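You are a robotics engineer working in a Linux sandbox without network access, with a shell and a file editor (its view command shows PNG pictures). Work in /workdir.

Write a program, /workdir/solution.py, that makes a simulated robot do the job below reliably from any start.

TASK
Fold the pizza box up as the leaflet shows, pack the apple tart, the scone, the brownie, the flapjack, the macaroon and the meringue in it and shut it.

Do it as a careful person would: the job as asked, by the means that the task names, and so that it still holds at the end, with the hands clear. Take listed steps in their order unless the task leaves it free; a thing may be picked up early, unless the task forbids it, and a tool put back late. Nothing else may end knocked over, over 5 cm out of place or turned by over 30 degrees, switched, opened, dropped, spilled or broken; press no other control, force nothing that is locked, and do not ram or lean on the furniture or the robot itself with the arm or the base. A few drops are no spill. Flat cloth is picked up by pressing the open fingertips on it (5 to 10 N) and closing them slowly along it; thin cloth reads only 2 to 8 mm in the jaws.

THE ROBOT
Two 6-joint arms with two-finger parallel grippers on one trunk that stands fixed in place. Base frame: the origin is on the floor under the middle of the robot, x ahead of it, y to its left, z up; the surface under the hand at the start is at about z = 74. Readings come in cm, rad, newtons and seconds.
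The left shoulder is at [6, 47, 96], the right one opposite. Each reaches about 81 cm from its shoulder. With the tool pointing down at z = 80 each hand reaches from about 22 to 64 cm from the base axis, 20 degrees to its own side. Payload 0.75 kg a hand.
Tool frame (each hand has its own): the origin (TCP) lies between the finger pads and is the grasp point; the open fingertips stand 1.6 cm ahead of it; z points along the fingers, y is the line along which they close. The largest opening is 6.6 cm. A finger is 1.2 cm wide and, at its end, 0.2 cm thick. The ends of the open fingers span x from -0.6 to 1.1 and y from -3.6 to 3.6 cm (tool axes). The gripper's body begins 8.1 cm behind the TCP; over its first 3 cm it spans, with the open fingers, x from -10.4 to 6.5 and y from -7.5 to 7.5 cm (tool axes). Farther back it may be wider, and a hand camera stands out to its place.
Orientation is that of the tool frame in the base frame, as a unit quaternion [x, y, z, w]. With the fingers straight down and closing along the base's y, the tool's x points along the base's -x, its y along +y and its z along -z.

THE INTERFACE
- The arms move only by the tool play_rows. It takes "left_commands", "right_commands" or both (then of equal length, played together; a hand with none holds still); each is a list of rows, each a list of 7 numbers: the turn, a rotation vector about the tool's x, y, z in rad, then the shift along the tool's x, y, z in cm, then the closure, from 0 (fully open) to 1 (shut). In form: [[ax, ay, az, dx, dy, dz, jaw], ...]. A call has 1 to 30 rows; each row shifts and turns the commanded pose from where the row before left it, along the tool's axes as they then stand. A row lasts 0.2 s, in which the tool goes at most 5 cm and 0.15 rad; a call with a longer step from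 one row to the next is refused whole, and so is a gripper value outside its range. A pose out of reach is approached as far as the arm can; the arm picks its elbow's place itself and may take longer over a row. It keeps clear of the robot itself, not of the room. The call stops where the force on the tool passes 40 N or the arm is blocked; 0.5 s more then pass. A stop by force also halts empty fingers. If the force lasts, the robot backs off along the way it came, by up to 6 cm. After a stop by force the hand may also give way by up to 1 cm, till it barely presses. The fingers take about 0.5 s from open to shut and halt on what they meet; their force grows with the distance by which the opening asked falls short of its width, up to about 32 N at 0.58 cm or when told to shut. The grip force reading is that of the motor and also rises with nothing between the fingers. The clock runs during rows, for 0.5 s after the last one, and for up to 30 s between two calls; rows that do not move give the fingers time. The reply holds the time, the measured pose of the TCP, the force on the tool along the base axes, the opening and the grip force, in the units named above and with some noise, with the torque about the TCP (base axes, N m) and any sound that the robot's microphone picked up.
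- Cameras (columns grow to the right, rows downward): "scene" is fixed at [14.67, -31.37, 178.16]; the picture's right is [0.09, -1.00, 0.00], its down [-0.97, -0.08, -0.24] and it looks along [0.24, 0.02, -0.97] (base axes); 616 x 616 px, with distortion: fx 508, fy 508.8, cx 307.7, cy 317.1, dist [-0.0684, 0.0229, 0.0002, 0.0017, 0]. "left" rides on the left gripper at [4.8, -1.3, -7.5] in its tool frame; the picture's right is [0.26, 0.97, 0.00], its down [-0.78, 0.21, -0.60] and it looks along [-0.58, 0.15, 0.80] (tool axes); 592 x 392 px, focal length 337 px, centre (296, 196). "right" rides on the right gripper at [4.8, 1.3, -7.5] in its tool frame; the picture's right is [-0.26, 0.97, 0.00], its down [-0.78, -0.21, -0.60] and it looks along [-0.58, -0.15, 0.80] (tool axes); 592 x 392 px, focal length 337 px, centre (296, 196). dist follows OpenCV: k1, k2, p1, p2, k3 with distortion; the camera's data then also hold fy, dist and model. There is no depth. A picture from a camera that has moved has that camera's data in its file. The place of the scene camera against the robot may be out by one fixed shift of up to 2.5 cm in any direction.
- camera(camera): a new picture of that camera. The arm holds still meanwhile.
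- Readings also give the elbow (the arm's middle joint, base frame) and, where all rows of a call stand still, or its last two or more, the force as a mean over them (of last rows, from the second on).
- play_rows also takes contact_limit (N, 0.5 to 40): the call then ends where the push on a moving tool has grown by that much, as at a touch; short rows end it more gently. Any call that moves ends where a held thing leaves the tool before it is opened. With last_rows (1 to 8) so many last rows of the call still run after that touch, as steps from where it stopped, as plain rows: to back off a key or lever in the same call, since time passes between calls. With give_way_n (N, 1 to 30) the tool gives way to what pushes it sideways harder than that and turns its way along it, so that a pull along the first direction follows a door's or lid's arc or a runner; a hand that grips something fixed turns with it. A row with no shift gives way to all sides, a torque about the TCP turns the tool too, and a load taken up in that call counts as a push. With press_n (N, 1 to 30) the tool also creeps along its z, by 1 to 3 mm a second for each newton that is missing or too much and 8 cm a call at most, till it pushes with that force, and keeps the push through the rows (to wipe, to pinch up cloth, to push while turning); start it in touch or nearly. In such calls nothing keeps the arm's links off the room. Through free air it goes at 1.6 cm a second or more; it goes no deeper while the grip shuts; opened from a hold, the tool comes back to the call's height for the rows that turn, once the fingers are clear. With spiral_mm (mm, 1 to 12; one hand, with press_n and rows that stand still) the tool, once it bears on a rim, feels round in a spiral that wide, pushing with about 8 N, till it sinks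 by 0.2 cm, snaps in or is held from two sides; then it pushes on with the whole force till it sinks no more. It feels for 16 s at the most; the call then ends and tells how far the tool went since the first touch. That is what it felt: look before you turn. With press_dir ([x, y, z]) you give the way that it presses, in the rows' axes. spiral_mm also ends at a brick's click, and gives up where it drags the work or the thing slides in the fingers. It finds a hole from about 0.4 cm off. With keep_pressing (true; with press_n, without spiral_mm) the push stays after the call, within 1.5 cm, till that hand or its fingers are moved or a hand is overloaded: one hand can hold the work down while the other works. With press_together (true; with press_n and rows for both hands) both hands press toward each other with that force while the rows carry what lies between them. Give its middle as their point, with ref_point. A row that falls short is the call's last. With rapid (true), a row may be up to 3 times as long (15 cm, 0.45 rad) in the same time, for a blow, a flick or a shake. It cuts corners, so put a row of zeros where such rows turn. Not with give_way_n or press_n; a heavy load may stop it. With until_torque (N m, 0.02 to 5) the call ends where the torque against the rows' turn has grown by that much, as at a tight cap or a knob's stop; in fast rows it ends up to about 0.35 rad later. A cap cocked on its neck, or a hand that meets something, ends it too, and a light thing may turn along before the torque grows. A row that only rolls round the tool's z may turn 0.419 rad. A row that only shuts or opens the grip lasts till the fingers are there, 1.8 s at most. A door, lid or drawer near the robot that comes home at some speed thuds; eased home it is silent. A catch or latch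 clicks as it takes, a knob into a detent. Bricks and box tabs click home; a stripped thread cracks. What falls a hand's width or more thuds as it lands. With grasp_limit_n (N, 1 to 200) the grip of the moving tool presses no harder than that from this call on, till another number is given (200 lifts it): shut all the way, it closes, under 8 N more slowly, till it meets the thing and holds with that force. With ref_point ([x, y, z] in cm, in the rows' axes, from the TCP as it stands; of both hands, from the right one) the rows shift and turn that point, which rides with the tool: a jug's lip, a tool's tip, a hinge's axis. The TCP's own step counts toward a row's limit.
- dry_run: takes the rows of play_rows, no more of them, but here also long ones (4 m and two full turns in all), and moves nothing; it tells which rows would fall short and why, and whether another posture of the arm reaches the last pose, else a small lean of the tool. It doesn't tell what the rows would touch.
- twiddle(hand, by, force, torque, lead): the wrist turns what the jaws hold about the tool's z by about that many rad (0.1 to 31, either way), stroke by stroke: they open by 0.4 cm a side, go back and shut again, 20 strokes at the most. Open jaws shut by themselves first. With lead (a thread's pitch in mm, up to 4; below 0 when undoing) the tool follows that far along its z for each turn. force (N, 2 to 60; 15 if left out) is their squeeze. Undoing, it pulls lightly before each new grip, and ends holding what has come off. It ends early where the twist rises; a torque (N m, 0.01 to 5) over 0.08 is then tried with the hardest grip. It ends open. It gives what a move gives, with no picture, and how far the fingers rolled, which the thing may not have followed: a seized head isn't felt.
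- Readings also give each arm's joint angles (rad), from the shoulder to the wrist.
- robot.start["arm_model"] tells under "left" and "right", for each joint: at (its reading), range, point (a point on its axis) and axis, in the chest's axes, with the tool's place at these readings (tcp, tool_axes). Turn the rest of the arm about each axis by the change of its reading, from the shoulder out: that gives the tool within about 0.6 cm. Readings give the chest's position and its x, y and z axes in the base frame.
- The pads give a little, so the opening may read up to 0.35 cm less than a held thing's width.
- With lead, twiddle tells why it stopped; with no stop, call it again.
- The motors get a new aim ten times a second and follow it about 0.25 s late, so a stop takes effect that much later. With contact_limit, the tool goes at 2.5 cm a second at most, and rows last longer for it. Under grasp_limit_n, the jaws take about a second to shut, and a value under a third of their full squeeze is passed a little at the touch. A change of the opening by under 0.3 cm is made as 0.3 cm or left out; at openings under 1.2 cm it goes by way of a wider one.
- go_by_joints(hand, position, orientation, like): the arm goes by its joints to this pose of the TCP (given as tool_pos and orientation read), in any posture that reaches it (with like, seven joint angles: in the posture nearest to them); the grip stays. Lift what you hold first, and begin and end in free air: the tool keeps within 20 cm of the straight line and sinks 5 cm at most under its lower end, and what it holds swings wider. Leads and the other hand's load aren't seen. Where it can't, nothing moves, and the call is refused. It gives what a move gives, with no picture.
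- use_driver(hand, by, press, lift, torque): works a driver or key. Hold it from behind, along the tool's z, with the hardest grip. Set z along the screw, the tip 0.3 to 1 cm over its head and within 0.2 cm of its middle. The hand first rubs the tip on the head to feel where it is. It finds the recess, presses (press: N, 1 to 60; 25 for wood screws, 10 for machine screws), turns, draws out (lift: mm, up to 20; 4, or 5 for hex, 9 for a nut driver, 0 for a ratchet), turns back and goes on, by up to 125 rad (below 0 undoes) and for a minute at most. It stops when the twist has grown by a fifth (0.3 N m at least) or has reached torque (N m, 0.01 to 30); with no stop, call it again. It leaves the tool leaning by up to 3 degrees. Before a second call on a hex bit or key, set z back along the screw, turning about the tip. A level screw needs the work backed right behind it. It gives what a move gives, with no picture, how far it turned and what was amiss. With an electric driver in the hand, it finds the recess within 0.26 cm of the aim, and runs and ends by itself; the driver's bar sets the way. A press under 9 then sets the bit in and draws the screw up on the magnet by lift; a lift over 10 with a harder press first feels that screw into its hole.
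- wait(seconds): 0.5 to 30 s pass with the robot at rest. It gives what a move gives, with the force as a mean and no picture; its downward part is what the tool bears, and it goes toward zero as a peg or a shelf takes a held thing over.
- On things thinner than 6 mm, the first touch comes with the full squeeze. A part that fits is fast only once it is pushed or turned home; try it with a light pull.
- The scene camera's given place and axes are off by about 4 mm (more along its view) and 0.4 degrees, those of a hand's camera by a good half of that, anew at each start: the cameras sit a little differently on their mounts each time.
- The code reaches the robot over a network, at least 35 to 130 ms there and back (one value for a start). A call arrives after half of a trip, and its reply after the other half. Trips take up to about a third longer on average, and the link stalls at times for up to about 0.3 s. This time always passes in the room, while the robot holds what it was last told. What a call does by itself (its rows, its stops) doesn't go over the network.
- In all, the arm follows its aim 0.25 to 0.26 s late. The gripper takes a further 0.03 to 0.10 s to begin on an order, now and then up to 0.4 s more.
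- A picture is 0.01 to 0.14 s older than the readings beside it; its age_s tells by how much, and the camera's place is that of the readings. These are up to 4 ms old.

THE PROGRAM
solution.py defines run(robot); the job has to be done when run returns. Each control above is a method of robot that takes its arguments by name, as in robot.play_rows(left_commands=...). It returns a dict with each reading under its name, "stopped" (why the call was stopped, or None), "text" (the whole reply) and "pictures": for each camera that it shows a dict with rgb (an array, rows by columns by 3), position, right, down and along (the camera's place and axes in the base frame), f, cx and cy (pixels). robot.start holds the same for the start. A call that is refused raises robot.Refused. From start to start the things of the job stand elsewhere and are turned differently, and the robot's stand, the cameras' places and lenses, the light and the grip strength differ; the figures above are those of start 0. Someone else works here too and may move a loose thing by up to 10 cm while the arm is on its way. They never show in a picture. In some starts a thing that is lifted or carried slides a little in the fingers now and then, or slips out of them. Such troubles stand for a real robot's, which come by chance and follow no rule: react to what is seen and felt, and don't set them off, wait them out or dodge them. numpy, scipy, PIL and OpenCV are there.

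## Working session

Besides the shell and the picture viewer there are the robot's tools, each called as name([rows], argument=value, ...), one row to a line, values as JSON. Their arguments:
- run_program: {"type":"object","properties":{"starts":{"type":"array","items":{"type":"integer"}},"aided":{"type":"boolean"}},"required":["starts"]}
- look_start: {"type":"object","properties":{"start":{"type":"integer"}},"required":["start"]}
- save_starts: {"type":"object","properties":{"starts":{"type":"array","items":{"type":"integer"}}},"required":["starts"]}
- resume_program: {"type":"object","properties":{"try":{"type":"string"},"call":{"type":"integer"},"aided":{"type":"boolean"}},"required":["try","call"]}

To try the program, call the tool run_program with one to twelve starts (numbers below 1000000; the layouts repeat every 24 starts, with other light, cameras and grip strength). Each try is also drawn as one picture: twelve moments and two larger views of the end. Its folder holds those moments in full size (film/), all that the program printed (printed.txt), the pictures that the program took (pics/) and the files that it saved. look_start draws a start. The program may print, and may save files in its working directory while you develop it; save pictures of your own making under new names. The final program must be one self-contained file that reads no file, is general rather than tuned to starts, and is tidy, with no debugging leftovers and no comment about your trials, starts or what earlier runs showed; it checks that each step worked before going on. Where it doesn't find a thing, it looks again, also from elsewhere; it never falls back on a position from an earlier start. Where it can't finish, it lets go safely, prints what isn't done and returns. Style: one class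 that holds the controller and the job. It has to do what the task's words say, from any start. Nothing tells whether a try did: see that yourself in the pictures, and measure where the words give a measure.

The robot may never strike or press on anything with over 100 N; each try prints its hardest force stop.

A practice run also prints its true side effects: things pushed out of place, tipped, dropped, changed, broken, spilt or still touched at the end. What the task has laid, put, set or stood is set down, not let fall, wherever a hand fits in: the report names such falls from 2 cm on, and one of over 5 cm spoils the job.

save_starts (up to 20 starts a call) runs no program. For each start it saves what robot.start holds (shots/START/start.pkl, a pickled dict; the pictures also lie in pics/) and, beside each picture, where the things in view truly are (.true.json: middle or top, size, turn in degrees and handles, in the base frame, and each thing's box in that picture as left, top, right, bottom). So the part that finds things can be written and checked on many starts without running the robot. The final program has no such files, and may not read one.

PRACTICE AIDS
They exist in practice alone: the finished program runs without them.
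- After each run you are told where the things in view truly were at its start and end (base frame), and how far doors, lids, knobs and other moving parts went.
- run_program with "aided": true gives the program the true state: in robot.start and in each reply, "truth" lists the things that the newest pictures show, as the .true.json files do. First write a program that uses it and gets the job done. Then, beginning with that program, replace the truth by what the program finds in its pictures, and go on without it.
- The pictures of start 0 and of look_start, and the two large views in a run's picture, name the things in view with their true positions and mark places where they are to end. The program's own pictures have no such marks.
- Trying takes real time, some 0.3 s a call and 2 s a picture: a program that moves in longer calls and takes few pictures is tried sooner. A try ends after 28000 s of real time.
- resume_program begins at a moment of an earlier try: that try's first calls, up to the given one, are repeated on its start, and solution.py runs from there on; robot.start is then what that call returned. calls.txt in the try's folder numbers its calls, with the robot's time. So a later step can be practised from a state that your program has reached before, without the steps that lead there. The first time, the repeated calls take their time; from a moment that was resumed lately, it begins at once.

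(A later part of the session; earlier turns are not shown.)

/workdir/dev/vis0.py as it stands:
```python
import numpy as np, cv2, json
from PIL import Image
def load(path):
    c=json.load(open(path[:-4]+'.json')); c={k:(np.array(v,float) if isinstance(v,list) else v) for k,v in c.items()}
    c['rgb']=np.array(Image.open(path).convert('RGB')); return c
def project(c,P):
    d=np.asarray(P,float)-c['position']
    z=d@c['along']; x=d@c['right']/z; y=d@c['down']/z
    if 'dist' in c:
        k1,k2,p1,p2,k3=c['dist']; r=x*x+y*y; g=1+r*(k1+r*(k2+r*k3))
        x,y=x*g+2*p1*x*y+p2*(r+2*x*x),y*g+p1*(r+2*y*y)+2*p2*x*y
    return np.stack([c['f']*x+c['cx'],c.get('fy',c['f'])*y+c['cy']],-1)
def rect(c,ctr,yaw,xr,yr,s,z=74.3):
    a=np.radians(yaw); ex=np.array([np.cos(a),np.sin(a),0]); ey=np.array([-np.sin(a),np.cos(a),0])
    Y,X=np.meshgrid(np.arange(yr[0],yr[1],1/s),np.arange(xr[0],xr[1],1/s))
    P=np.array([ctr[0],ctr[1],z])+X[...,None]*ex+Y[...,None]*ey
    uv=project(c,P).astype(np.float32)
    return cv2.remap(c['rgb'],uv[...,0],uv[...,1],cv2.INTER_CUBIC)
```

```bash
cd /workdir; grep -n -A400 'mark crease_front' runs/095_start90/log.txt | cut -c1-210 | head -130
```

```text
328:== mark crease_front at call 540, t=802.6
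329--- fold_over front wall 39.3 102 t=803
330-544 down inset 1.9 to 102 lean 30: op 6.58/0 F[-2 1 19] M[-0.6 -0. -0.1] [0.1 1.6 0.4][0. -4.9 0.3] box 39.3,-50.5,183.7 Rs=84 Fw=35 Rfe=86 Wt=51 Ls=83 Iw=47 Lfe=85
331-548 folded: op 3.52/12 F[-4 3 24] M[-0.5 -0.4 -0.3] [0.1 1.6 0.4][0.1 -1.4 2.1] box 39.3,-50.4,183.7 Rs=84 Fw=91 Rfe=96 Wt=26 Ls=83 Iw=68 Lfe=96
332-551 off: op 6.56/0 F[-1 0 -3] M[0. -0.1 -0. ] [0.3 1.7 6.7][0.3 -4.9 6.7] box 39.2,-50.6,184.1 Rs=84 Fw=48 Rfe=86 Wt=41 Ls=83 Iw=59 Lfe=85
333--- fold_over front wall 50.0 102 t=821
334-555 down inset 2.6 to 102 lean 30: op 6.53/0 F[-1 1 20] M[-0.7 0.1 -0.1] [-0.1 2.2 0.3][-0.2 -4.4 0.4] box 39.2,-50.6,184.1 Rs=84 Fw=48 Rfe=86 Wt=41 Ls=83 Iw=59 Lfe=85
335-559 folded: op 3.72/24 F[-2 2 23] M[-0.6 -0.1 -0. ] [-0.1 2. 0.4][-0.1 -1.2 2.2] box 39.2,-50.6,184.0 Rs=83 Fw=92 Rfe=113 Wt=29 Ls=83 Iw=67 Lfe=110
336-562 off: op 6.60/0 F[0 0 -3] M[0. -0.1 -0. ] [0.1 2.1 6.8][-0. -4.5 6.9] box 39.1,-50.8,184.0 Rs=83 Fw=51 Rfe=86 Wt=41 Ls=83 Iw=59 Lfe=85
337-563 SCENE57 a0 q 0.79 n 180 err [-0.24  0.01] -0.1 Fw=50 Lid=0 
338-566 LOOK58 q 0.88 err [ 0.09 -0.13] -0.4 Fw=50/51 Iw=52/59 
339--- roll_in t=841
340-571 on: op 4.99/0 F[1 0 1] M[-0. 0.1 -0. ] [6.5 -0.2 6.5][6.5 -4.6 4.2] box 39.1,-50.8,184.0 Rs=83 Fw=51 Rfe=86 Wt=45 Ls=83 Rbe=-42 Iw=59
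341-572 lever 1.3 6.0: op 4.99/0 F[3 2 2] M[-0.1 0.1 -0. ] [6.5 1.2 6. ][6.5 -3.3 3.7] box 39.1,-50.9,184.1 Rs=83 Fw=60 Rfe=91 Wt=51 Ls=83 Rbe=-42 Iw=59
342-573 lever 2.7 5.7: op 4.99/0 F[3 3 0] M[-0.1 0.1 -0.1] [6.5 2.3 5.8][6.4 -2.1 3.5] box 39.1,-51.1,184.6 Rs=85 Fw=68 Rfe=100 Wt=51 Ls=85 Rbe=-42 Iw=59
343-574 lever 4.0 5.3: op 4.75/1 F[2 3 2] M[-0.1 0.1 -0. ] [6.4 2.9 5.5][6.4 -1.4 3.5] box 39.2,-51.9,184.7 Rs=87 Fw=70 Rfe=102 Wt=52 Ls=87 Rbe=-42 Iw=61
344-575 lever 5.2 4.8: op 4.29/2 F[3 1 0] M[-0.1 0.1 0. ] [6.4 2.7 5.2][6.3 -1.3 3.6] box 39.3,-53.1,185.1 Rs=90 Fw=73 Rfe=102 Wt=52 Ls=90 Rbe=-42 Iw=64
345-576 lever 6.0 4.3: op 4.27/1 F[2 4 5] M[-0.2 0.1 0. ] [6.5 3. 4.9][6.4 -1.1 3.5] box 39.4,-53.3,184.9 Rs=92 Fw=76 Rfe=104 Wt=52 Ls=92 Rbe=-42 Iw=66
346-577 lever 6.5 3.7: op 4.14/5 F[1 7 15] M[-0.5 0.1 -0.1] [6.4 3.1 4.8][6.4 -0.9 3.6] box 39.4,-53.3,184.9 Rs=92 Fw=78 Rfe=89 Wt=43 Ls=92 Rbe=-42 Iw=75
347-578 relieve: op 4.09/4 F[4 0 -2] M[-0. 0. 0.] [6.5 3. 5.2][6.4 -0.9 4. ] box 39.3,-53.4,185.1 z74.3 t1 Rs=92 Fw=78 Rfe=89 Wt=44 Ls=92 Rbe=-42 Iw=74
348-579 lever 6.5 3.7: op 4.07/3 F[-4 6 25] M[-0.4 0.1 -0. ] [6.5 3. 4.8][6.4 -0.9 3.6] box 39.3,-53.6,185.3 Rs=92 Fw=78 Rfe=89 Wt=45 Ls=92 Rbe=-42 Iw=73
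349-580 relieve: op 4.07/3 F[4 0 -1] M[-0.1 0. 0. ] [6.5 3. 5.1][6.4 -0.9 3.9] box 39.2,-53.7,185.4 z74.3 t1 Rs=92 Fw=79 Rfe=89 Wt=46 Ls=92 Rbe=-42 Iw=72
350-581 lever 6.5 3.7: op 4.03/2 F[-5 6 25] M[-0.5 0.2 -0.1] [6.5 3. 4.7][6.3 -0.8 3.6] box 39.2,-53.7,185.4 Rs=92 Fw=79 Rfe=89 Wt=45 Ls=92 Rbe=-42 Iw=72
351-582 relieve: op 4.05/3 F[3 0 -2] M[-0. -0.1 0. ] [6.5 3. 5.1][6.3 -0.9 4. ] box 39.2,-53.7,185.4 z74.3 t1 Rs=92 Fw=79 Rfe=89 Wt=47 Ls=92 Rbe=-42 Iw=71
352-583 lever 6.5 3.7: op 4.00/2 F[-7 5 25] M[-0.5 0.1 -0.1] [6.4 2.5 4.8][6.3 -1.3 3.6] box 39.3,-54.2,185.4 Rs=92 Fw=74 Rfe=89 Wt=46 Ls=92 Rbe=-42 Iw=76
353-584 relieve: op 4.00/1 F[3 0 -2] M[0. -0.1 0. ] [6.4 2.5 5.1][6.3 -1.4 3.9] box 39.4,-54.3,185.4 z74.2 t1 Rs=92 Fw=72 Rfe=89 Wt=50 Ls=92 Rbe=-42 Iw=72
354-585 lever 6.7 2.9: op 3.52/3 F[1 1 18] M[-0.2 0.2 -0. ] [6.4 2.7 4.1][6.2 -0.7 3.3] box 39.4,-54.4,185.4 Rs=92 Fw=81 Rfe=95 Wt=32 Ls=92 Rbe=-42 Iw=96
355-586 relieve: op 3.48/3 F[2 0 -3] M[0. -0.1 0. ] [6.5 2.9 4.5][6.3 -0.5 3.8] box 39.4,-54.3,185.3 z74.6 t2 Rs=92 Fw=82 Rfe=90 Wt=50 Ls=92 Rbe=-42 Iw=82
356-  [587] STOP row 4: the held thing left the tool; the commanded pose is now the mea
357-588 lever 6.7 2.9: op 3.43/2 F[-2 -1 1] M[0. -0.1 0. ] [6.4 2.9 3.2][6.3 -0.5 2.5] box 39.6,-54.5,185.3 Rs=92 Fw=84 Rfe=90 Wt=57 Ls=92 Rbe=-42 Iw=81
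358-589 lever 6.6 2.1: op 2.73/0 F[0 0 3] M[-0.1 0.1 0. ] [6.4 2.4 2.7][6.3 -0.3 2.4] box 39.7,-54.8,185.1 Rs=92 Fw=87 Rfe=90 Wt=63 Ls=92 Rbe=-42 Iw=87
359-590 lever 5.9 2.0: op 2.07/2 F[0 0 -2] M[-0.1 -0.1 0. ] [6.3 1.7 2.6][6.3 -0.3 2.6] box 39.7,-54.9,185.1 Rs=92 Fw=88 Rfe=90 Wt=69 Ls=92 Rbe=-42 Iw=92
360-591 lever 5.3 2.0: op 1.74/2 F[-2 0 0] M[-0.1 -0.1 -0. ] [6.4 1.4 2.7][6.3 -0.4 3. ] box 39.8,-54.7,185.1 z74.3 t1 Rs=92 Fw=89 Rfe=90 Wt=74 Ls=92 Rbe=-42 Iw=95
361-592 pinch: op 0.95/24 F[-2 0 1] M[-0.4 -0. -0. ] [6.3 0.7 2.8][6.3 -0.3 2.9] box 39.8,-54.9,185.4 z74.3 t1 Rs=92 Fw=90 Rfe=90 Wt=69 Ls=92 Rbe=-42 Iw=111
362-593 rocked: op 0.81/22 F[1 0 0] M[0.1 0.1 -0. ] [6.3 0.7 2.7][6.3 -0.2 2.7] box 39.8,-55.0,184.9 z74.3 t0 Rs=92 Fw=90 Rfe=90 Wt=63 Ls=92 Rbe=-42 Iw=116
363-594 bear 10: op 0.97/9 F[-1 0 1] M[-0.2 -0.1 -0. ] [6.3 0.7 2.6][6.3 -0.3 2.8] box 39.8,-54.9,184.8 z74.2 t1 Rs=92 Fw=90 Rfe=90 Wt=67 Ls=92 Rbe=-42 Iw=113
364-595 bear 18: op 0.99/10 F[2 0 8] M[-0.1 0.1 -0. ] [6.3 0.7 2.4][6.3 -0.3 2.5] box 39.7,-54.9,185.0 Rs=92 Fw=90 Rfe=90 Wt=68 Ls=92 Rbe=-42 Iw=112
365-596 bear 25: op 0.99/8 F[2 0 12] M[-0.1 -0. -0.1] [6.4 0.7 2.1][6.4 -0.3 2.2] box 39.7,-54.9,185.0 Rs=92 Fw=90 Rfe=90 Wt=69 Ls=92 Rbe=-42 Iw=111
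366-597 bear 30: op 0.99/8 F[1 1 12] M[-0.1 0.2 -0. ] [6.5 0.7 1.7][6.5 -0.3 1.8] box 39.7,-54.9,185.0 Rs=92 Fw=90 Rfe=90 Wt=69 Ls=92 Rbe=-42 Iw=111
367-598 bear 30: op 0.99/8 F[4 0 13] M[-0.1 0. -0.1] [6.6 0.7 1.2][6.5 -0.3 1.3] box 39.7,-54.9,185.0 Rs=92 Fw=90 Rfe=90 Wt=70 Ls=92 Rbe=-42 Iw=111
368-599 bear 30: op 0.95/6 F[-8 0 24] M[0.2 -2.5 -0.3] [6.5 0.7 1.1][6.5 -0.2 1.2] box 39.8,-55.0,185.6 Rs=92 Fw=90 Rfe=90 Wt=70 Ls=92 Rbe=-42 Iw=110
369-600 bear 30: op 0.99/8 F[5 0 23] M[-0. -1.3 -0.1] [6.5 0.7 1. ][6.5 -0.3 1.1] box 39.8,-55.0,185.6 Rs=92 Fw=90 Rfe=90 Wt=70 Ls=92 Rbe=-42 Iw=110
370-601 open: op 6.58/0 F[-4 -1 12] M[0.2 -1.7 -0.1] [6.6 3.5 0.7][6.4 -3. 1.5] box 39.8,-55.0,185.6 Rs=92 Fw=90 Rfe=90 Wt=70 Ls=92 Rbe=-42 Iw=108
371-602 off: op 6.58/0 F[-1 0 -2] M[0. -0.1 -0. ] [6.8 3.4 6.4][6.6 -3.1 7.2] box 39.8,-55.0,185.6 Rs=92 Fw=90 Rfe=90 Wt=70 Ls=92 Rbe=-42 Iw=108
372-604 SCENE59 a1 q 0.69 n 223 err [-0.56 -0.04] 0.3 Fw=90 Lid=0 
373-605 SCENE60 a0 q 0.69 n 224 err [-0.56 -0.04] 0.3 Fw=90 Lid=0 
374-608 LOOK61 q 0.61 err [ 0.11 -0.04] -0.5  
375--- seat_front t=896
376-613 press 10: op 6.51/0 F[-3 0 12] M[-0. -0.3 -0. ] [-3.2 0.2 5.6][3.3 0.1 5.6] box 39.8,-55.0,185.6 Rs=92 Fw=90 Rfe=90 Wt=70 Ls=92 Rbe=-42 Iw=108
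377-614 press 18: op 6.56/0 F[2 0 18] M[-0.1 0.7 0. ] [-3.3 0.2 5.6][3.3 0.1 5.6] box 39.8,-55.0,185.6 Rs=92 Fw=90 Rfe=90 Wt=70 Ls=92 Rbe=-42 Iw=108
378-615 press 26: op 6.51/0 F[4 0 20] M[-0.1 0.7 -0.1] [-3.2 0.2 5.6][3.3 0.1 5.6] box 39.8,-55.0,185.6 Rs=92 Fw=90 Rfe=90 Wt=70 Ls=92 Rbe=-42 Iw=108
379-616 press 31: op 6.51/0 F[1 0 26] M[-0.1 0.8 -0.1] [-3.3 0.2 5.6][3.3 0.2 5.5] box 39.8,-55.0,185.6 Rs=92 Fw=90 Rfe=90 Wt=70 Ls=92 Rbe=-42 Iw=108
380-617 press 31: op 6.53/0 F[2 0 31] M[-0.2 1.1 -0. ] [-3.3 0.3 5.6][3.3 0.2 5.5] box 39.8,-55.0,185.6 Rs=92 Fw=90 Rfe=90 Wt=70 Ls=92 Rbe=-42 Iw=108
381-619 off: op 6.58/0 F[0 0 -2] M[-0. -0.1 0. ] [-3.5 0.3 9.5][3.1 0.3 9.4] box 39.9,-55.0,185.4 Rs=92 Fw=90 Rfe=90 Wt=70 Ls=92 Iw=108 Lbe=-34
382-622 SCENE62 a1 q 0.70 n 226 err [-0.6  -0.05] 0.6 Fw=90 Lid=0 
383-623 SCENE63 a0 q 0.70 n 225 err [-0.6  -0.05] 0.6 Fw=90 Lid=0 
384-626 LOOK64 q 0.58 err [ 0.11 -0.04] -0.5  
385--- seat_front t=924
386-631 press 10: op 6.51/0 F[-2 0 14] M[-0. -0.1 -0. ] [-3.3 0.4 5.6][3.3 0.3 5.6] box 39.9,-55.0,185.4 Rs=92 Fw=90 Rfe=90 Wt=70 Ls=92 Rbe=-42 Iw=108
387-632 press 18: op 6.51/0 F[1 0 16] M[-0. 0.2 -0. ] [-3.2 0.3 5.6][3.3 0.3 5.6] box 39.9,-55.0,185.4 Rs=92 Fw=90 Rfe=90 Wt=70 Ls=92 Rbe=-42 Iw=108
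388-633 press 26: op 6.51/0 F[2 0 22] M[-0. 0.1 -0. ] [-3.2 0.4 5.6][3.3 0.3 5.6] box 39.9,-55.0,185.4 Rs=92 Fw=90 Rfe=90 Wt=70 Ls=92 Rbe=-42 Iw=107
389-634 press 31: op 6.51/0 F[4 -1 31] M[-0.1 0.9 -0. ] [-3.3 0.4 5.6][3.3 0.3 5.5] box 39.9,-55.0,185.4 Rs=92 Fw=90 Rfe=90 Wt=70 Ls=92 Rbe=-42 Iw=107
390-635 press 31: op 6.51/0 F[0 0 26] M[0. 0.4 -0. ] [-3.2 0.4 5.6][3.3 0.3 5.6] box 39.9,-55.0,185.4 Rs=92 Fw=90 Rfe=90 Wt=70 Ls=92 Rbe=-42 Iw=107
391-637 off: op 6.58/0 F[-1 1 -1] M[0. -0.1 0. ] [-3.4 0.3 9.6][3.2 0.2 9.5] box 40.0,-55.0,185.3 Rs=92 Fw=90 Rfe=90 Wt=70 Ls=92 Iw=107 Lbe=-34
392-640 SCENE65 a1 q 0.70 n 226 err [-0.58 -0.05] 0.3 Fw=90 Lid=0 
393-641 SCENE66 a0 q 0.69 n 224 err [-0.58 -0.05] 0.3 Fw=90 Lid=0 
394-644 LOOK67 q 0.58 err [ 0.12 -0.07] -0.6  
395--- seat_front t=952
396-649 press 10: op 6.49/0 F[-2 0 14] M[-0. -0.4 -0. ] [-3.2 0.3 5.6][3.3 0.2 5.6] box 40.0,-55.0,185.3 Rs=92 Fw=90 Rfe=90 Wt=70 Ls=92 Rbe=-42 Iw=107
397-650 press 18: op 6.51/0 F[3 0 15] M[-0. 0.1 -0. ] [-3.2 0.3 5.6][3.3 0.2 5.6] box 40.0,-55.0,185.3 Rs=92 Fw=90 Rfe=90 Wt=70 Ls=92 Rbe=-42 Iw=107
398-651 press 26: op 6.51/0 F[3 0 19] M[-0.1 0.3 0. ] [-3.2 0.3 5.6][3.3 0.2 5.6] box 40.0,-55.0,185.3 Rs=92 Fw=90 Rfe=90 Wt=70 Ls=92 Rbe=-42 Iw=107
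399-652 press 31: op 6.51/0 F[3 1 31] M[-0.2 1.2 -0. ] [-3.2 0.3 5.5][3.3 0.2 5.5] box 40.0,-55.0,185.3 Rs=92 Fw=90 Rfe=90 Wt=71 Ls=92 Rbe=-42 Iw=106
400-653 press 31: op 6.51/0 F[0 0 26] M[0. 0.2 0. ] [-3.2 0.3 5.6][3.3 0.2 5.5] box 40.0,-55.0,185.4 Rs=92 Fw=90 Rfe=90 Wt=71 Ls=92 Rbe=-42 Iw=106
401-655 off: op 6.58/0 F[-1 0 -3] M[0. -0.1 -0. ] [-3.1 0.3 9.4][3.5 0.2 9.4] box 40.0,-55.0,185.3 Rs=92 Fw=90 Rfe=90 Wt=70 Ls=92 Rbe=-42 Iw=106
402-658 SCENE68 a1 q 0.70 n 228 err [-0.57 -0.05] 0.3 Fw=90 Lid=0 
403-659 SCENE69 a0 q 0.69 n 225 err [-0.58 -0.05] 0.3 Fw=90 Lid=0 
404-662 LOOK70 q 0.57 err [ 0.14 -0.02] -0.5  
405--- seat_front t=980
406-666 press 10: op 6.58/0 F[1 0 15] M[-0. 0.6 -0. ] [-3.4 0.4 5.6][3.2 0.3 5.6] box 40.0,-55.0,185.3 Rs=92 Fw=90 Rfe=90 Wt=70 Ls=92 Iw=106 Lbe=-34
407-667 press 18: op 6.53/0 F[0 0 15] M[-0. 0.3 -0. ] [-3.4 0.3 5.6][3.2 0.3 5.6] box 40.0,-55.0,185.3 Rs=92 Fw=90 Rfe=90 Wt=70 Ls=92 Iw=106 Lbe=-34
408-668 press 26: op 6.53/0 F[4 0 23] M[-0.1 0.8 -0. ] [-3.4 0.3 5.6][3.1 0.3 5.5] box 40.0,-55.0,185.3 Rs=92 Fw=90 Rfe=90 Wt=71 Ls=92 Iw=106 Lbe=-34
409-669 press 31: op 6.53/0 F[1 0 27] M[-0.1 0.8 -0. ] [-3.4 0.3 5.6][3.1 0.3 5.5] box 40.0,-55.0,185.3 Rs=92 Fw=90 Rfe=90 Wt=71 Ls=92 Iw=106 Lbe=-34
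410-670 press 31: op 6.53/0 F[1 0 30] M[-0.1 1. -0.1] [-3.4 0.3 5.6][3.1 0.3 5.5] box 40.0,-55.0,185.3 Rs=92 Fw=90 Rfe=90 Wt=71 Ls=92 Iw=106 Lbe=-34
411-672 off: op 6.58/0 F[-1 0 -3] M[0. -0.1 -0. ] [-3.5 0.3 9.5][3.1 0.3 9.4] box 40.1,-55.0,185.1 Rs=92 Fw=90 Rfe=90 Wt=70 Ls=92 Iw=106 Lbe=-34
412-675 SCENE71 a1 q 0.69 n 225 err [-0.63 -0.04] 0.5 Fw=90 Lid=0 
413-676 SCENE72 a0 q 0.69 n 226 err [-0.63 -0.03] 0.5 Fw=90 Lid=0 
414-679 LOOK73 q 0.55 err [ 0.04 -0.02] -0.4  
415--- seat_front t=1008
416-684 press 10: op 6.53/0 F[0 0 14] M[-0. -0.5 0. ] [-3.1 0.2 5.6][3.4 0.1 5.6] box 40.1,-55.0,185.1 Rs=92 Fw=90 Rfe=90 Wt=70 Ls=92 Rbe=-42 Iw=106
417-685 press 18: op 6.56/0 F[0 -1 17] M[0. -0.7 -0. ] [-3.1 0.2 5.6][3.5 0.1 5.6] box 40.1,-55.0,185.1 Rs=92 Fw=90 Rfe=90 Wt=70 Ls=92 Rbe=-42 Iw=106
418-686 press 26: op 6.58/0 F[1 0 21] M[0. -0.7 -0. ] [-3.1 0.2 5.5][3.5 0.1 5.6] box 40.1,-55.0,185.1 Rs=92 Fw=90 Rfe=90 Wt=70 Ls=92 Rbe=-42 Iw=105
419-687 press 31: op 6.56/0 F[3 0 34] M[-0.1 -0. -0.1] [-3.1 0.2 5.5][3.5 0.1 5.5] box 40.1,-55.0,185.1 Rs=92 Fw=90 Rfe=90 Wt=71 Ls=92 Rbe=-42 Iw=105
420-688 press 31: op 6.56/0 F[0 0 31] M[-0.1 -0.2 -0.1] [-3.1 0.2 5.5][3.5 0.1 5.5] box 40.1,-55.0,185.1 Rs=92 Fw=90 Rfe=90 Wt=71 Ls=92 Rbe=-42 Iw=105
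421-690 off: op 6.58/0 F[0 0 -2] M[-0. -0.1 -0. ] [-3.1 0.1 9.6][3.5 0.1 9.6] box 40.1,-55.0,185.0 Rs=92 Fw=90 Rfe=90 Wt=70 Ls=92 Rbe=-42 Iw=106
422-693 SCENE74 a1 q 0.69 n 221 err [-0.59 -0.01] 0.5 Fw=90 Lid=0 
423-694 SCENE75 a0 q 0.69 n 223 err [-0.6 -0. ] 0.5 Fw=90 Lid=0 
424-697 LOOK76 q 0.59 err [ 0.08 -0.02] -0.4  
425--- seat_front t=1036
426-701 press 10: op 6.49/0 F[-1 1 15] M[0. -0.4 0. ] [-3.2 0.2 5.6][3.2 0.2 5.6] box 40.1,-55.0,185.0 Rs=92 Fw=90 Rfe=90 Wt=70 Ls=92 Rbe=-42 Iw=105
427-702 press 18: op 6.53/0 F[0 1 16] M[0. -0.6 -0. ] [-3.2 0.2 5.6][3.3 0.2 5.6] box 40.1,-55.0,185.0 Rs=92 Fw=90 Rfe=90 Wt=70 Ls=92 Rbe=-42 Iw=105
428-703 press 26: op 6.56/0 F[3 0 24] M[-0.1 -0. -0. ] [-3.3 0.3 5.6][3.3 0.2 5.5] box 40.1,-55.0,185.0 Rs=92 Fw=90 Rfe=90 Wt=71 Ls=92 Rbe=-42 Iw=105
429-704 press 31: op 6.56/0 F[2 0 30] M[-0.1 0.6 -0.1] [-3.3 0.3 5.6][3.3 0.2 5.5] box 40.1,-55.0,185.0 Rs=92 Fw=90 Rfe=90 Wt=71 Ls=92 Rbe=-42 Iw=105
430-705 press 31: op 6.56/0 F[-1 0 31] M[-0.1 0.5 -0. ] [-3.3 0.3 5.6][3.3 0.2 5.5] box 40.1,-55.0,185.0 Rs=92 Fw=90 Rfe=90 Wt=71 Ls=92 Rbe=-42 Iw=104
431-707 off: op 6.58/0 F[0 0 -2] M[-0. -0.1 0. ] [-3.3 0.2 9.6][3.2 0.2 9.6] box 40.1,-55.0,185.0 Rs=92 Fw=90 Rfe=90 Wt=70 Ls=92 Iw=104 Lbe=-34
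432-710 SCENE77 a1 q 0.69 n 221 err [-0.58 -0.01] 0.5 Fw=90 Lid=0 
433-711 SCENE78 a0 q 0.69 n 221 err [-0.59 -0.01] 0.5 Fw=90 Lid=0 
434-714 LOOK79 q 0.60 err [0.11 0.  ] -0.5  
435--- seat_front t=1063
436-718 press 10: op 6.51/0 F[-3 0 13] M[-0. -0.4 0. ] [-3.3 0.2 5.6][3.3 0.1 5.6] box 40.1,-55.0,185.0 Rs=92 Fw=89 Rfe=90 Wt=71 Ls=92 Rbe=-42 Iw=104
437-719 press 18: op 6.56/0 F[1 0 17] M[0. -0.5 -0. ] [-3.3 0.2 5.6][3.3 0.1 5.6] box 40.1,-55.0,185.0 Rs=92 Fw=89 Rfe=90 Wt=71 Ls=92 Rbe=-42 Iw=104
438-720 press 26: op 6.56/0 F[3 0 23] M[-0. -0.4 -0. ] [-3.3 0.2 5.5][3.3 0.1 5.5] box 40.1,-55.0,185.0 Rs=92 Fw=89 Rfe=90 Wt=71 Ls=92 Rbe=-42 Iw=103
439-721 press 31: op 6.56/0 F[2 0 26] M[-0. -0.4 -0. ] [-3.3 0.2 5.5][3.3 0.1 5.5] box 40.1,-55.0,185.0 Rs=92 Fw=89 Rfe=90 Wt=71 Ls=92 Rbe=-42 Iw=103
440-722 press 31: op 6.56/0 F[2 1 28] M[-0. -0.2 -0. ] [-3.3 0.2 5.5][3.3 0.1 5.5] box 40.1,-55.0,185.0 Rs=92 Fw=89 Rfe=90 Wt=72 Ls=92 Rbe=-42 Iw=103
441-724 off: op 6.58/0 F[0 -1 -1] M[0. -0.1 0. ] [-3.4 0.2 9.3][3.2 0.2 9.3] box 40.1,-55.0,185.0 Rs=92 Fw=89 Rfe=90 Wt=71 Ls=92 Iw=103 Lbe=-34
442-727 SCENE80 a1 q 0.70 n 224 err [-0.57 -0.  ] 0.5 Fw=90 Lid=0 
443-728 SCENE81 a0 q 0.69 n 222 err [-0.58 -0.01] 0.5 Fw=90 Lid=0 
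444-731 LOOK82 q 0.52 err [0.07 0.  ] -0.5  
445--- seat_front t=1090
446-735 press 10: op 6.49/0 F[-2 0 13] M[0. -0.3 -0. ] [-3.2 0.3 5.6][3.3 0.3 5.6] box 40.1,-55.0,185.0 Rs=92 Fw=89 Rfe=90 Wt=72 Ls=92 Rbe=-42 Iw=102
447-736 press 18: op 6.51/0 F[0 0 17] M[-0. -0.1 -0. ] [-3.2 0.3 5.6][3.3 0.3 5.6] box 40.1,-55.0,185.0 Rs=92 Fw=89 Rfe=90 Wt=72 Ls=92 Rbe=-42 Iw=102
448-737 press 26: op 6.51/0 F[6 0 23] M[-0. 0.5 -0. ] [-3.2 0.3 5.6][3.4 0.3 5.5] box 40.1,-55.0,185.0 Rs=92 Fw=89 Rfe=90 Wt=72 Ls=92 Rbe=-42 Iw=101
449-738 press 31: op 6.51/0 F[1 0 23] M[-0. 0.3 -0. ] [-3.2 0.3 5.6][3.3 0.3 5.5] box 40.1,-55.0,185.0 Rs=92 Fw=89 Rfe=90 Wt=72 Ls=92 Rbe=-42 Iw=101
450-739 press 31: op 6.51/0 F[2 0 30] M[-0.1 1. -0.1] [-3.2 0.3 5.5][3.3 0.3 5.5] box 40.1,-55.0,185.0 Rs=92 Fw=89 Rfe=90 Wt=73 Ls=92 Rbe=-42 Iw=100
451-741 off: op 6.58/0 F[-1 0 -2] M[-0. -0.1 0. ] [-3.3 0.4 9.5][3.3 0.3 9.4] box 40.2,-55.0,185.1 Rs=92 Fw=89 Rfe=90 Wt=72 Ls=92 Rbe=-42 Iw=100
452-744 SCENE83 a1 q 0.70 n 223 err [-0.6 -0. ] 0.3 Fw=90 Lid=0 
453-745 SCENE84 a0 q 0.70 n 225 err [-0.61 -0.01] 0.3 Fw=90 Lid=0 
454-748 LOOK85 q 0.49 err [ 0.13 -0.02] -0.6  MISSED
455-749 SCENE86 a0 q 0.82 n 241 err [-0.55 -0.01] 0.3 Fw=90 Lid=0 
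456-752 LOOK87 q 0.76 err [0.16 0.1 ] -0.8  
457--- seat_front t=1122
```

```bash
cd /workdir; cat dev/show.py; cat dev/V.py; cat dev/roll.py; python3 dev/roll.py 095 | cut -c1-250; sed -n 457,520p runs/095_start90/log.txt | cut -c1-200
```

```text
exec(open('/workdir/dev/V.py').read())
def wire(im,view,pose,angles,col):
    v=view.seen_from(*pose); which,_,pix,_,tab=J.outline(v,angles)
    for p in pix: cv2.circle(im,tuple(np.round(p*16).astype(int).tolist()),18,col,-1,cv2.LINE_AA,4)
def true_state(r):
    A={**r['before'][2],**{k:v for k,v in r['angles'].items() if k in r['fresh']}}
    return (turn(UP,r['box'][1]),r['box'][0]),A
if __name__=='__main__':
    R={r['id']:r for r in looks(sys.argv[1])}; ims=[]
    for a in sys.argv[2:]:
        s,n=a.split('#'); r=[v for k,v in R.items() if k.endswith(f'start{s}#{n}')][0]; v=view_in(r)
        im=np.clip(np.exp(v.colours)-6,0,255).astype(np.uint8)
        if 'box' in r: wire(im,v,*true_state(r),(0,255,0))
        if 'fit' in r: wire(im,v,r['fit'][0],r['fit'][1],(255,0,0))
        cv2.putText(im,a+(f" q{r['fit'][2]:.2f}" if 'fit' in r else ''),(4,im.shape[0]-6),0,0.5,(255,255,0),1); ims.append(im)
    sheet(ims,3)
import sys,glob,json; sys.path.insert(0,'/workdir/dev')
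exec(''.join(open(f).read() for f in sorted(glob.glob('/workdir/src/[a-z]_*.py'))))
from vis0 import load
from PIL import Image
np.set_printoptions(precision=2,suppress=True,linewidth=200)
J=PizzaBoxJob.__new__(PizzaBoxJob)
FLAT=dict.fromkeys(PANELS,0.0)
def box_truth(things):
    T={t['name']:t for t in things}; b=T['pizza box']; c=vec(*b['centre'][:2],TABLE); yaw=b['yaw']
    P={'right side':(9.65,0),'left side':(-9.65,0),'front wall':(0,-10.17),'back wall':(0,10.16)}
    if all(abs(t.get('now',0))<1 for t in things): P.update({'wall top':(0,-15.17),'inner wall':(0,-15.84),'right back ear':(12.22,9.82),'right front ear':(12.22,-9.82),'left back ear':(-12.22,9.82),'left front ear':(-12.22,-9.82)})
    pr=[(vec(*P[k],0),vec(*T['pizza box '+k]['pivot'][:2],TABLE)) for k in P if 'pizza box '+k in T]+[(vec(0,0,0),c)]
    if len(pr)>2:
        a=np.array([p[0] for p in pr]); w=np.array([p[1] for p in pr]); a0,w0=a.mean(0),w.mean(0); a=a-a0; w=w-w0
        yaw=math.degrees(math.atan2((a[:,0]*w[:,1]-a[:,1]*w[:,0]).sum(),(a[:,:2]*w[:,:2]).sum())); c=w0-turn(UP,yaw)@a0
    return c,yaw
def tips_of(view,hand):
    m=mirror(hand); C=np.column_stack([unit(vec(-0.26*m,0.97,0)),unit(vec(-0.78,-0.21*m,-0.6)),unit(vec(-0.58,-0.15*m,0.8))])
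    R=view.axes@np.linalg.inv(C); return view.place+R@(vec(0,0,TIP)-vec(4.8,1.3*m,-7.5))
def overlay(view,text='',s=1):
    im=np.clip(np.exp(view.colours)-6,0,255).astype(np.uint8); im=cv2.resize(im,None,fx=s,fy=s,interpolation=cv2.INTER_CUBIC)
    for p,n,t,c,m in zip(*J._debug[:5]):
        cv2.circle(im,tuple(np.round((p+.5)*s*16-8).astype(int).tolist()),20,(90,90,255) if not c else ((0,220,0) if t else (0,255,255)) if m else (255,0,0),-1,cv2.LINE_AA,4)
    for k,l in enumerate(text.split('\n')): cv2.putText(im,l,(4,im.shape[0]-6-14*k),0,0.42,(255,255,0),1)
    return im
def sheet(ims,cols,out='/workdir/tmp/m.png',s=1):
    h=max(i.shape[0] for i in ims); w=max(i.shape[1] for i in ims); M=np.zeros((h*-(-len(ims)//cols),w*cols,3),np.uint8)
    for k,i in enumerate(ims): M[k//cols*h:k//cols*h+i.shape[0],k%cols*w:k%cols*w+i.shape[1]]=i
    Image.fromarray(cv2.resize(M,None,fx=s,fy=s,interpolation=cv2.INTER_AREA)).save(out)
import pickle,time
def looks(run):
    out=[]
    for f in sorted(glob.glob(f'/workdir/runs/{run}*/looks.pkl')):
        with open(f,'rb') as h:
            k=0
            while True:
                try: r=pickle.load(h)
                except EOFError: break
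                k+=1; r['id']=f.split('/')[-2]+f'#{k}'; out.append(r)
    return out
def view_in(r): return View(np.log(cv2.imdecode(r['img'],1).astype(np.float32)+6),*r['cam'])
import sys,glob,re
for run in sys.argv[1:]:
  for f in sorted(glob.glob(f'/workdir/runs/{run}*/log.txt')):
    L=open(f).read().split('\n'); A={}; k=0
    for i,l in enumerate(L):
        if l.startswith('-- roll_in'):
            k+=1; seg=[]
            for m in L[i+1:]:
                if m.startswith('-- ') or 'SCENE' in m: break
                seg.append(m)
            B=dict(A); box=[re.search(r'box ([-\d.]+),([-\d.]+),([-\d.]+)',m) for m in seg]; box=[b.groups() for b in box if b]
            tr=[]; C=dict(A)
            for m in seg:
                C.update(re.findall(r'(\w+)=(-?\d+)',m))
                if ' lever ' in m or ' on:' in m: tr.append(f"{C.get('Fw')}/{C.get('Wt')}/{C.get('Iw')}:"+re.search(r'F\[.* (-?\d+)\] M',m).group(1))
            ok=any('click' in m for m in seg) or int(C.get('Fw',0))>80
            if k<=3: print(f.split('/')[-2],k,'OK ' if ok else 'BAD',f"Fw{B.get('Fw')} Wt{B.get('Wt')} Iw{B.get('Iw')} ears {B.get('Rfe')},{B.get('Lfe')} sides {B.get('Rs')},{B.get('Ls')}",','.join(box[0]) if box else '','|',' '.join(tr[:9]))
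        elif 'LOOK' not in l and 'SCENE' not in l: A.update(re.findall(r'(\w+)=(-?\d+)',l))
095_start73 1 OK  Fw55 Wt40 Iw40 ears 88,85 sides 82,80 40.2,-48.0,179.9 | 55/40/40:0 63/52/50:2 72/52/50:-1 77/51/51:-1 85/50/53:2 90/50/53:4 91/48/58:11 80/61/63:3 84/63/74:2
095_start76 1 OK  Fw51 Wt40 Iw39 ears 87,85 sides 87,86 39.7,-48.3,184.8 | 51/58/46:2 60/61/48:2 69/62/49:0 72/62/50:0 75/62/53:0 78/65/54:0 81/57/71:2 85/66/70:4 87/77/69:4
095_start79 1 OK  Fw54 Wt46 Iw39 ears 85,85 sides 82,82 40.0,-47.6,178.0 | 54/47/39:1 66/58/44:-2 74/58/44:-2 80/58/45:-1 85/57/48:3 91/57/50:4 82/71/54:0 85/73/64:1 87/80/68:1
095_start81 1 BAD Fw52 Wt40 Iw50 ears 86,85 sides 82,82 38.1,-48.0,185.4 | 52/40/50:0 58/52/54:1 66/52/55:-1 71/52/55:1 77/52/59:0 82/52/60:4 85/43/70:12 85/44/69:23 74/42/82:21
095_start81 2 OK  Fw52 Wt41 Iw54 ears 86,88 sides 88,91 42.0,-44.8,180.0 | 52/41/54:1 57/52/54:0 61/55/57:-2 63/56/59:-1 69/56/61:-1 73/58/62:-1 76/47/77:6 79/34/92:14 84/40/91:10
095_start84 1 OK  Fw52 Wt30 Iw48 ears 86,86 sides 86,86 41.0,-50.3,179.8 | 52/30/49:1 62/39/66:-1 65/41/69:0 65/42/72:-1 72/42/74:-1 77/43/76:-1 80/47/80:0 84/46/91:2 87/53/96:3
095_start85 1 OK  Fw52 Wt23 Iw71 ears 86,83 sides 86,84 38.7,-47.8,188.8 | 52/23/72:2 63/26/82:-2 66/27/85:-2 69/27/87:-1 73/27/92:0 76/28/95:-1 80/28/100:2 84/30/106:2 88/34/114:5
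095_start86 1 OK  Fw55 Wt43 Iw39 ears 86,85 sides 82,82 40.6,-49.1,181.3 | 55/54/49:2 64/56/50:2 73/56/50:-1 76/56/51:0 82/56/52:2 87/56/52:4 89/48/61:13 89/50/58:21 77/50/75:12
095_start87 1 OK  Fw52 Wt43 Iw38 ears 86,86 sides 85,85 41.3,-46.0,180.4 | 52/45/38:2 65/59/44:0 71/60/45:-2 75/61/47:0 77/61/51:1 80/65/52:1 84/71/57:1 88/75/60:1 88/83/66:3
095_start88 1 OK  Fw44 Wt48 Iw39 ears 86,85 sides 87,87 41.9,-46.0,179.6 | 44/48/39:1 53/62/44:-1 55/65/46:-1 65/66/48:0 71/66/49:1 76/66/50:7 79/50/68:11 79/52/65:20 79/55/62:21
095_start89 1 OK  Fw52 Wt46 Iw34 ears 86,86 sides 87,86 40.7,-47.7,181.2 | 52/48/34:2 62/62/43:2 68/64/44:-1 71/65/47:-1 76/66/51:-1 78/68/51:0 81/65/61:1 85/73/63:2 88/84/65:2
095_start90 1 OK  Fw51 Wt41 Iw59 ears 86,85 sides 83,83 39.1,-50.8,184.0 | 51/45/59:1 60/51/59:2 68/51/59:0 70/52/61:2 73/52/64:0 76/52/66:5 78/43/75:15 78/45/73:25 79/45/72:25
095_start90 2 BAD Fw52 Wt41 Iw64 ears 86,85 sides 87,91 42.1,-44.5,180.4 | 52/41/64:1 54/51/65:-1 60/51/66:-2 64/52/67:-1 67/47/74:1 70/47/74:6 73/37/84:12 74/39/82:21 74/41/80:23
095_start91 1 OK  Fw53 Wt42 Iw49 ears 86,86 sides 81,81 39.6,-47.7,182.1 | 53/42/49:2 56/53/51:2 63/54/52:-3 69/53/53:2 77/52/54:3 84/52/54:5 88/48/60:13 77/54/69:7 84/64/72:2
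-- seat_front t=1122
756 press 10: op 6.51/0 F[-3 -1 15] M[0. -0.4 -0. ] [-3.2 0.1 5.6][3.3 -0. 5.6] box 40.2,-55.0,185.1 Rs=92 Fw=89 Rfe=90 Wt=73 Ls=92 Rbe=-42 Iw=100
757 press 18: op 6.53/0 F[0 0 18] M[-0. -0.5 -0. ] [-3.2 0.1 5.5][3.3 -0. 5.6] box 40.2,-55.0,185.1 Rs=92 Fw=89 Rfe=90 Wt=73 Ls=92 Rbe=-42 Iw=100
758 press 26: op 6.56/0 F[0 1 27] M[0. -1. -0.] [-3.2 0.1 5.5][3.4 0. 5.5] box 40.2,-55.0,185.1 Rs=92 Fw=89 Rfe=90 Wt=73 Ls=92 Rbe=-42 Iw=99
759 press 31: op 6.53/0 F[0 0 28] M[-0. -0.9 -0. ] [-3.2 0.1 5.5][3.3 0. 5.5] box 40.2,-55.0,185.1 Rs=92 Fw=89 Rfe=90 Wt=74 Ls=92 Rbe=-42 Iw=99
760 press 31: op 6.58/0 F[0 0 32] M[-0. -1.2 0. ] [-3.2 0.1 5.5][3.4 0. 5.5] box 40.2,-55.0,185.1 Rs=92 Fw=89 Rfe=90 Wt=74 Ls=92 Rbe=-42 Iw=98
762 off: op 6.58/0 F[1 0 -2] M[-0. -0.1 -0. ] [-3.3 0.1 9.5][3.3 -0. 9.6] box 40.2,-55.0,185.1 Rs=92 Fw=52 Rfe=88 Wt=51 Ls=92 Rbe=-42 Iw=64
765 SCENE88 a1 q 0.79 n 267 err [-0.33 -0.04] -0.1 Fw=50 Lid=0 
766 SCENE89 a0 q 0.66 n 142 err [-0.65 -0.04] 0.6 Fw=50 Lid=0 
769 LOOK90 q 0.68 err [0.07 0.15] -0.6 Fw=54/52 
771 SCENE91 a1 q 0.78 n 237 err [-0.25  0.1 ] -0.3 Fw=54 Lid=0 
-- slide_box right side 42 -44 180 t=1150
774 astride: op 4.18/0 F[1 0 1] M[0. 0.1 0. ] [-1.7 3.7 2.9][2.4 3.7 2.8] box 40.2,-55.0,185.1 Rs=92 Fw=52 Rfe=88 Wt=51 Ls=92 Rbe=-42 Iw=64
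775 gripped: op 0.20/29 F[1 0 1] M[0.2 0.1 -0. ] [0.1 3.7 2.8][0.3 3.7 2.8] box 40.0,-55.0,185.1 Rs=89 Fw=52 Rfe=86 Wt=51 Ls=92 Rbe=-42 Iw=64
776 carried: op 0.20/29 F[3 0 -2] M[0. 0. -0.] [0.1 3.7 3. ][0.3 3.7 3. ] box 42.2,-44.3,180.4 z74.3 t1 Rs=88 Fw=51 Rfe=86 Wt=50 Ls=92 Rbe=-42 Iw=64
780 SCENE92 a1 q 0.83 n 309 err [-0.19  0.14] -0.3 Fw=54 Lid=0 
781 SCENE93 a0 q 0.82 n 308 err [-0.19  0.14] -0.3 Fw=54 Lid=0 
784 LOOK94 q 0.57 err [-0.09  0.13] -0.6  
-- fold_over front wall 54.4 102 t=1180
788 down inset 2.9 to 102 lean 30: op 6.53/0 F[0 2 18] M[-0.5 0.1 -0. ] [0.2 2.8 0.4][0.2 -3.8 0.4] box 42.2,-44.3,180.4 Rs=88 Fw=51 Rfe=86 Wt=50 Ls=92 Rbe=-42 Iw=64
792 folded: op 4.25/7 F[0 3 22] M[-0.4 0. -0. ] [0.2 2.5 0.4][0.2 -1.2 2.6] box 42.2,-44.4,180.2 Rs=87 Fw=91 Rfe=111 Wt=40 Ls=91 Rbe=-42 Iw=64
795 off: op 6.60/0 F[0 0 -3] M[0.1 -0.1 -0. ] [0.4 2.7 6.5][0.3 -3.9 6.5] box 42.1,-44.5,180.4 Rs=87 Fw=52 Rfe=86 Wt=41 Ls=91 Rbe=-42 Iw=64
796 SCENE95 a0 q 0.86 n 217 err [-0.35  0.03] 0.1 Fw=50 Lid=0 
799 LOOK96 q 0.63 err [ 0.12 -0.04] -0.5 Fw=52/52 Iw=53/64 
-- roll_in t=1200
803 on: op 4.99/0 F[1 0 1] M[-0.1 0.1 -0. ] [6.6 -0.3 6.5][6.5 -4.7 4.2] box 42.1,-44.5,180.4 Rs=87 Fw=52 Rfe=86 Wt=41 Ls=91 Rbe=-42 Iw=64
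804 lever 1.3 6.0: op 4.99/0 F[5 2 -1] M[-0. 0.1 -0. ] [6.5 1.1 5.9][6.5 -3.4 3.7] box 42.1,-44.6,180.5 Rs=87 Fw=54 Rfe=86 Wt=51 Ls=91 Rbe=-42 Iw=65
805 lever 2.7 5.7: op 5.02/0 F[5 3 -2] M[-0.1 0.1 -0. ] [6.7 2.3 5.7][6.6 -2.2 3.4] box 42.1,-44.6,180.4 Rs=88 Fw=60 Rfe=93 Wt=51 Ls=91 Rbe=-42 Iw=66
806 lever 4.0 5.3: op 4.73/0 F[4 2 -1] M[-0.1 0.1 -0. ] [6.6 2.5 5.4][6.5 -1.8 3.3] box 42.3,-45.7,180.9 Rs=90 Fw=64 Rfe=95 Wt=52 Ls=91 Rbe=-42 Iw=67
807 lever 5.2 4.8: op 4.33/4 F[4 4 1] M[-0.1 0. 0.1] [6.7 2.4 5.2][6.6 -1.7 3.5] box 42.3,-46.7,181.4 Rs=91 Fw=67 Rfe=97 Wt=47 Ls=91 Rbe=-42 Iw=74
808 lever 6.0 4.3: op 4.29/2 F[3 5 6] M[-0.3 0.1 0. ] [6.6 2.6 4.9][6.5 -1.4 3.5] box 42.3,-46.9,181.5 Rs=92 Fw=70 Rfe=100 Wt=47 Ls=91 Rbe=-42 Iw=74
809 lever 6.5 3.7: op 4.16/6 F[2 6 12] M[-0.5 0.2 -0. ] [6.6 2.7 4.8][6.5 -1.3 3.6] box 42.3,-47.1,181.4 Rs=92 Fw=73 Rfe=101 Wt=37 Ls=91 Rbe=-42 Iw=84
810 relieve: op 4.11/5 F[0 0 -2] M[-0.1 -0.1 0. ] [6.7 2.7 5. ][6.5 -1.2 3.8] box 42.2,-47.1,181.5 Rs=92 Fw=73 Rfe=101 Wt=38 Ls=91 Rbe=-42 Iw=83
811 lever 6.5 3.7: op 4.07/3 F[1 6 21] M[-0.4 0.2 -0.1] [6.6 2.7 4.8][6.5 -1.2 3.6] box 42.3,-47.2,181.5 Rs=92 Fw=74 Rfe=101 Wt=39 Ls=91 Rbe=-42 Iw=82
812 relieve: op 4.07/4 F[2 0 -3] M[-0.1 -0. 0.1] [6.7 2.7 5. ][6.6 -1.2 3.8] box 42.2,-47.1,181.5 Rs=92 Fw=74 Rfe=101 Wt=40 Ls=91 Rbe=-42 Iw=80
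813 lever 6.5 3.7: op 4.03/3 F[0 6 23] M[-0.4 0.3 -0.1] [6.6 2.7 4.8][6.6 -1.1 3.6] box 42.2,-47.2,181.2 Rs=92 Fw=74 Rfe=101 Wt=41 Ls=91 Rbe=-42 Iw=80
814 relieve: op 4.05/3 F[2 1 -2] M[-0. -0.1 0. ] [6.7 2.7 5. ][6.6 -1.1 3.8] box 42.1,-47.1,181.5 Rs=92 Fw=75 Rfe=101 Wt=42 Ls=91 Rbe=-42 Iw=79
815 lever 6.5 3.7: op 4.00/2 F[-2 5 21] M[-0.4 0.2 -0.1] [6.6 2.7 4.7][6.5 -1.1 3.6] box 42.0,-47.2,181.8 Rs=92 Fw=75 Rfe=101 Wt=43 Ls=91 Rbe=-42 Iw=78
816 relieve: op 4.03/3 F[4 1 -2] M[-0. -0.1 0. ] [6.7 2.8 4.9][6.6 -1.1 3.7] box 41.9,-47.1,182.0 Rs=92 Fw=76 Rfe=101 Wt=43 Ls=91 Rbe=-42 Iw=77
817 lever 6.7 2.9: op 3.74/11 F[-5 6 37] M[-0.8 0.4 0. ] [6.6 2.8 4.5][6.5 -0.8 3.7] box 41.9,-47.1,182.0 Rs=92 Fw=79 Rfe=102 Wt=27 Ls=91 Rbe=-42 Iw=95
818 relieve: op 3.74/11 F[3 1 -1] M[-0.2 -0. 0.1] [6.7 2.8 4.8][6.5 -0.8 3.9] box 41.8,-47.0,181.9 Rs=92 Fw=79 Rfe=102 Wt=28 Ls=91 Rbe=-42 Iw=94
819 lever 6.7 2.9: op 3.70/10 F[-10 5 34] M[-0.4 0.4 -0.2] [6.6 2.9 4.5][6.5 -0.7 3.7] box 41.8,-47.1,181.8 Rs=92 Fw=80 Rfe=102 Wt=30 Ls=91 Rbe=-42 Iw=92
820 relieve: op 3.67/9 F[3 1 -2] M[-0.2 -0.1 0.1] [6.6 2.8 4.8][6.5 -0.7 3.9] box 41.7,-47.1,182.4 Rs=92 Fw=81 Rfe=102 Wt=31 Ls=91 Rbe=-42 Iw=91
821 lever 6.7 2.9: op 3.61/8 F[-10 4 35] M[-0.6 0.4 -0.1] [6.6 2.9 4.4][6.4 -0.6 3.6] box 41.7,-47.2,182.2 Rs=92 Fw=82 Rfe=102 Wt=30 Ls=91 Rbe=-42 Iw=92
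822 relieve: op 3.56/9 F[4 2 -2] M[-0.2 -0. 0.1] [6.6 2.8 4.6][6.4 -0.6 3.8] box 41.6,-47.2,182.7 Rs=92 Fw=82 Rfe=101 Wt=33 Ls=91 Rbe=-42 Iw=90
823 lever 6.7 2.9: op 3.61/8 F[-12 2 29] M[-0.5 0.4 -0.2] [6.5 3. 4.3][6.3 -0.5 3.4] box 41.6,-47.2,182.7 Rs=92 Fw=84 Rfe=101 Wt=30 Ls=91 Rbe=-42 Iw=93
824 relieve: op 3.61/8 F[3 0 -2] M[-0.1 -0.1 0. ] [6.5 3. 4.5][6.3 -0.5 3.7] box 41.5,-47.2,182.8 z74.3 t1 Rs=92 Fw=84 Rfe=101 Wt=33 Ls=91 Rbe=-42 Iw=90
825 open: op 6.60/0 F[1 0 -1] M[-0. 0.1 0. ] [6.6 4. 5. ][6.2 -2.4 3.4] box 41.5,-47.5,182.8 Rs=92 Fw=59 Rfe=89 Wt=40 Ls=91 Rbe=-42 Iw=66
826 off: op 6.60/0 F[0 0 -2] M[-0. -0.1 0.1] [6.4 3.6 10.5][5.9 -2.8 9. ] box 41.4,-47.8,183.5 Rs=92 Fw=52 Rfe=89 Wt=41 Ls=91 Rbe=-42 Iw=65
828 SCENE97 a1 q 0.83 n 291 err [-0.09 -0.02] -0.6 Fw=50 Lid=0 
829 SCENE98 a0 q 0.72 n 143 err [-0.47 -0.05] 0.1 Fw=50 Lid=0 
832 LOOK99 q 0.69 err [ 0.17 -0.  ] -0.7 Fw=53/52 
UNFINISHED the front wall is not locked
time 1249.8
```

```bash
cd /workdir; python3 dev/show.py 095 90#61 90#64 90#87 90#58; ls runs/095_start90 runs/095_start90/film
```

```text
runs/095_start90:
calls.txt
film
film.png
log.txt
looks.pkl
mark_crease_front.pkl
mark_fold_ears_front.pkl
mark_fold_sides.pkl
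mark_take_bearings.pkl
pics
printed.txt
solution.py

runs/095_start90/film:
00_0s.png
01_136s.png
02_269s.png
03_487s.png
04_721s.png
05_920s.png
06_976s.png
07_1058s.png
08_1118s.png
09_1176s.png
10_1238s.png
11_1250s.png
```

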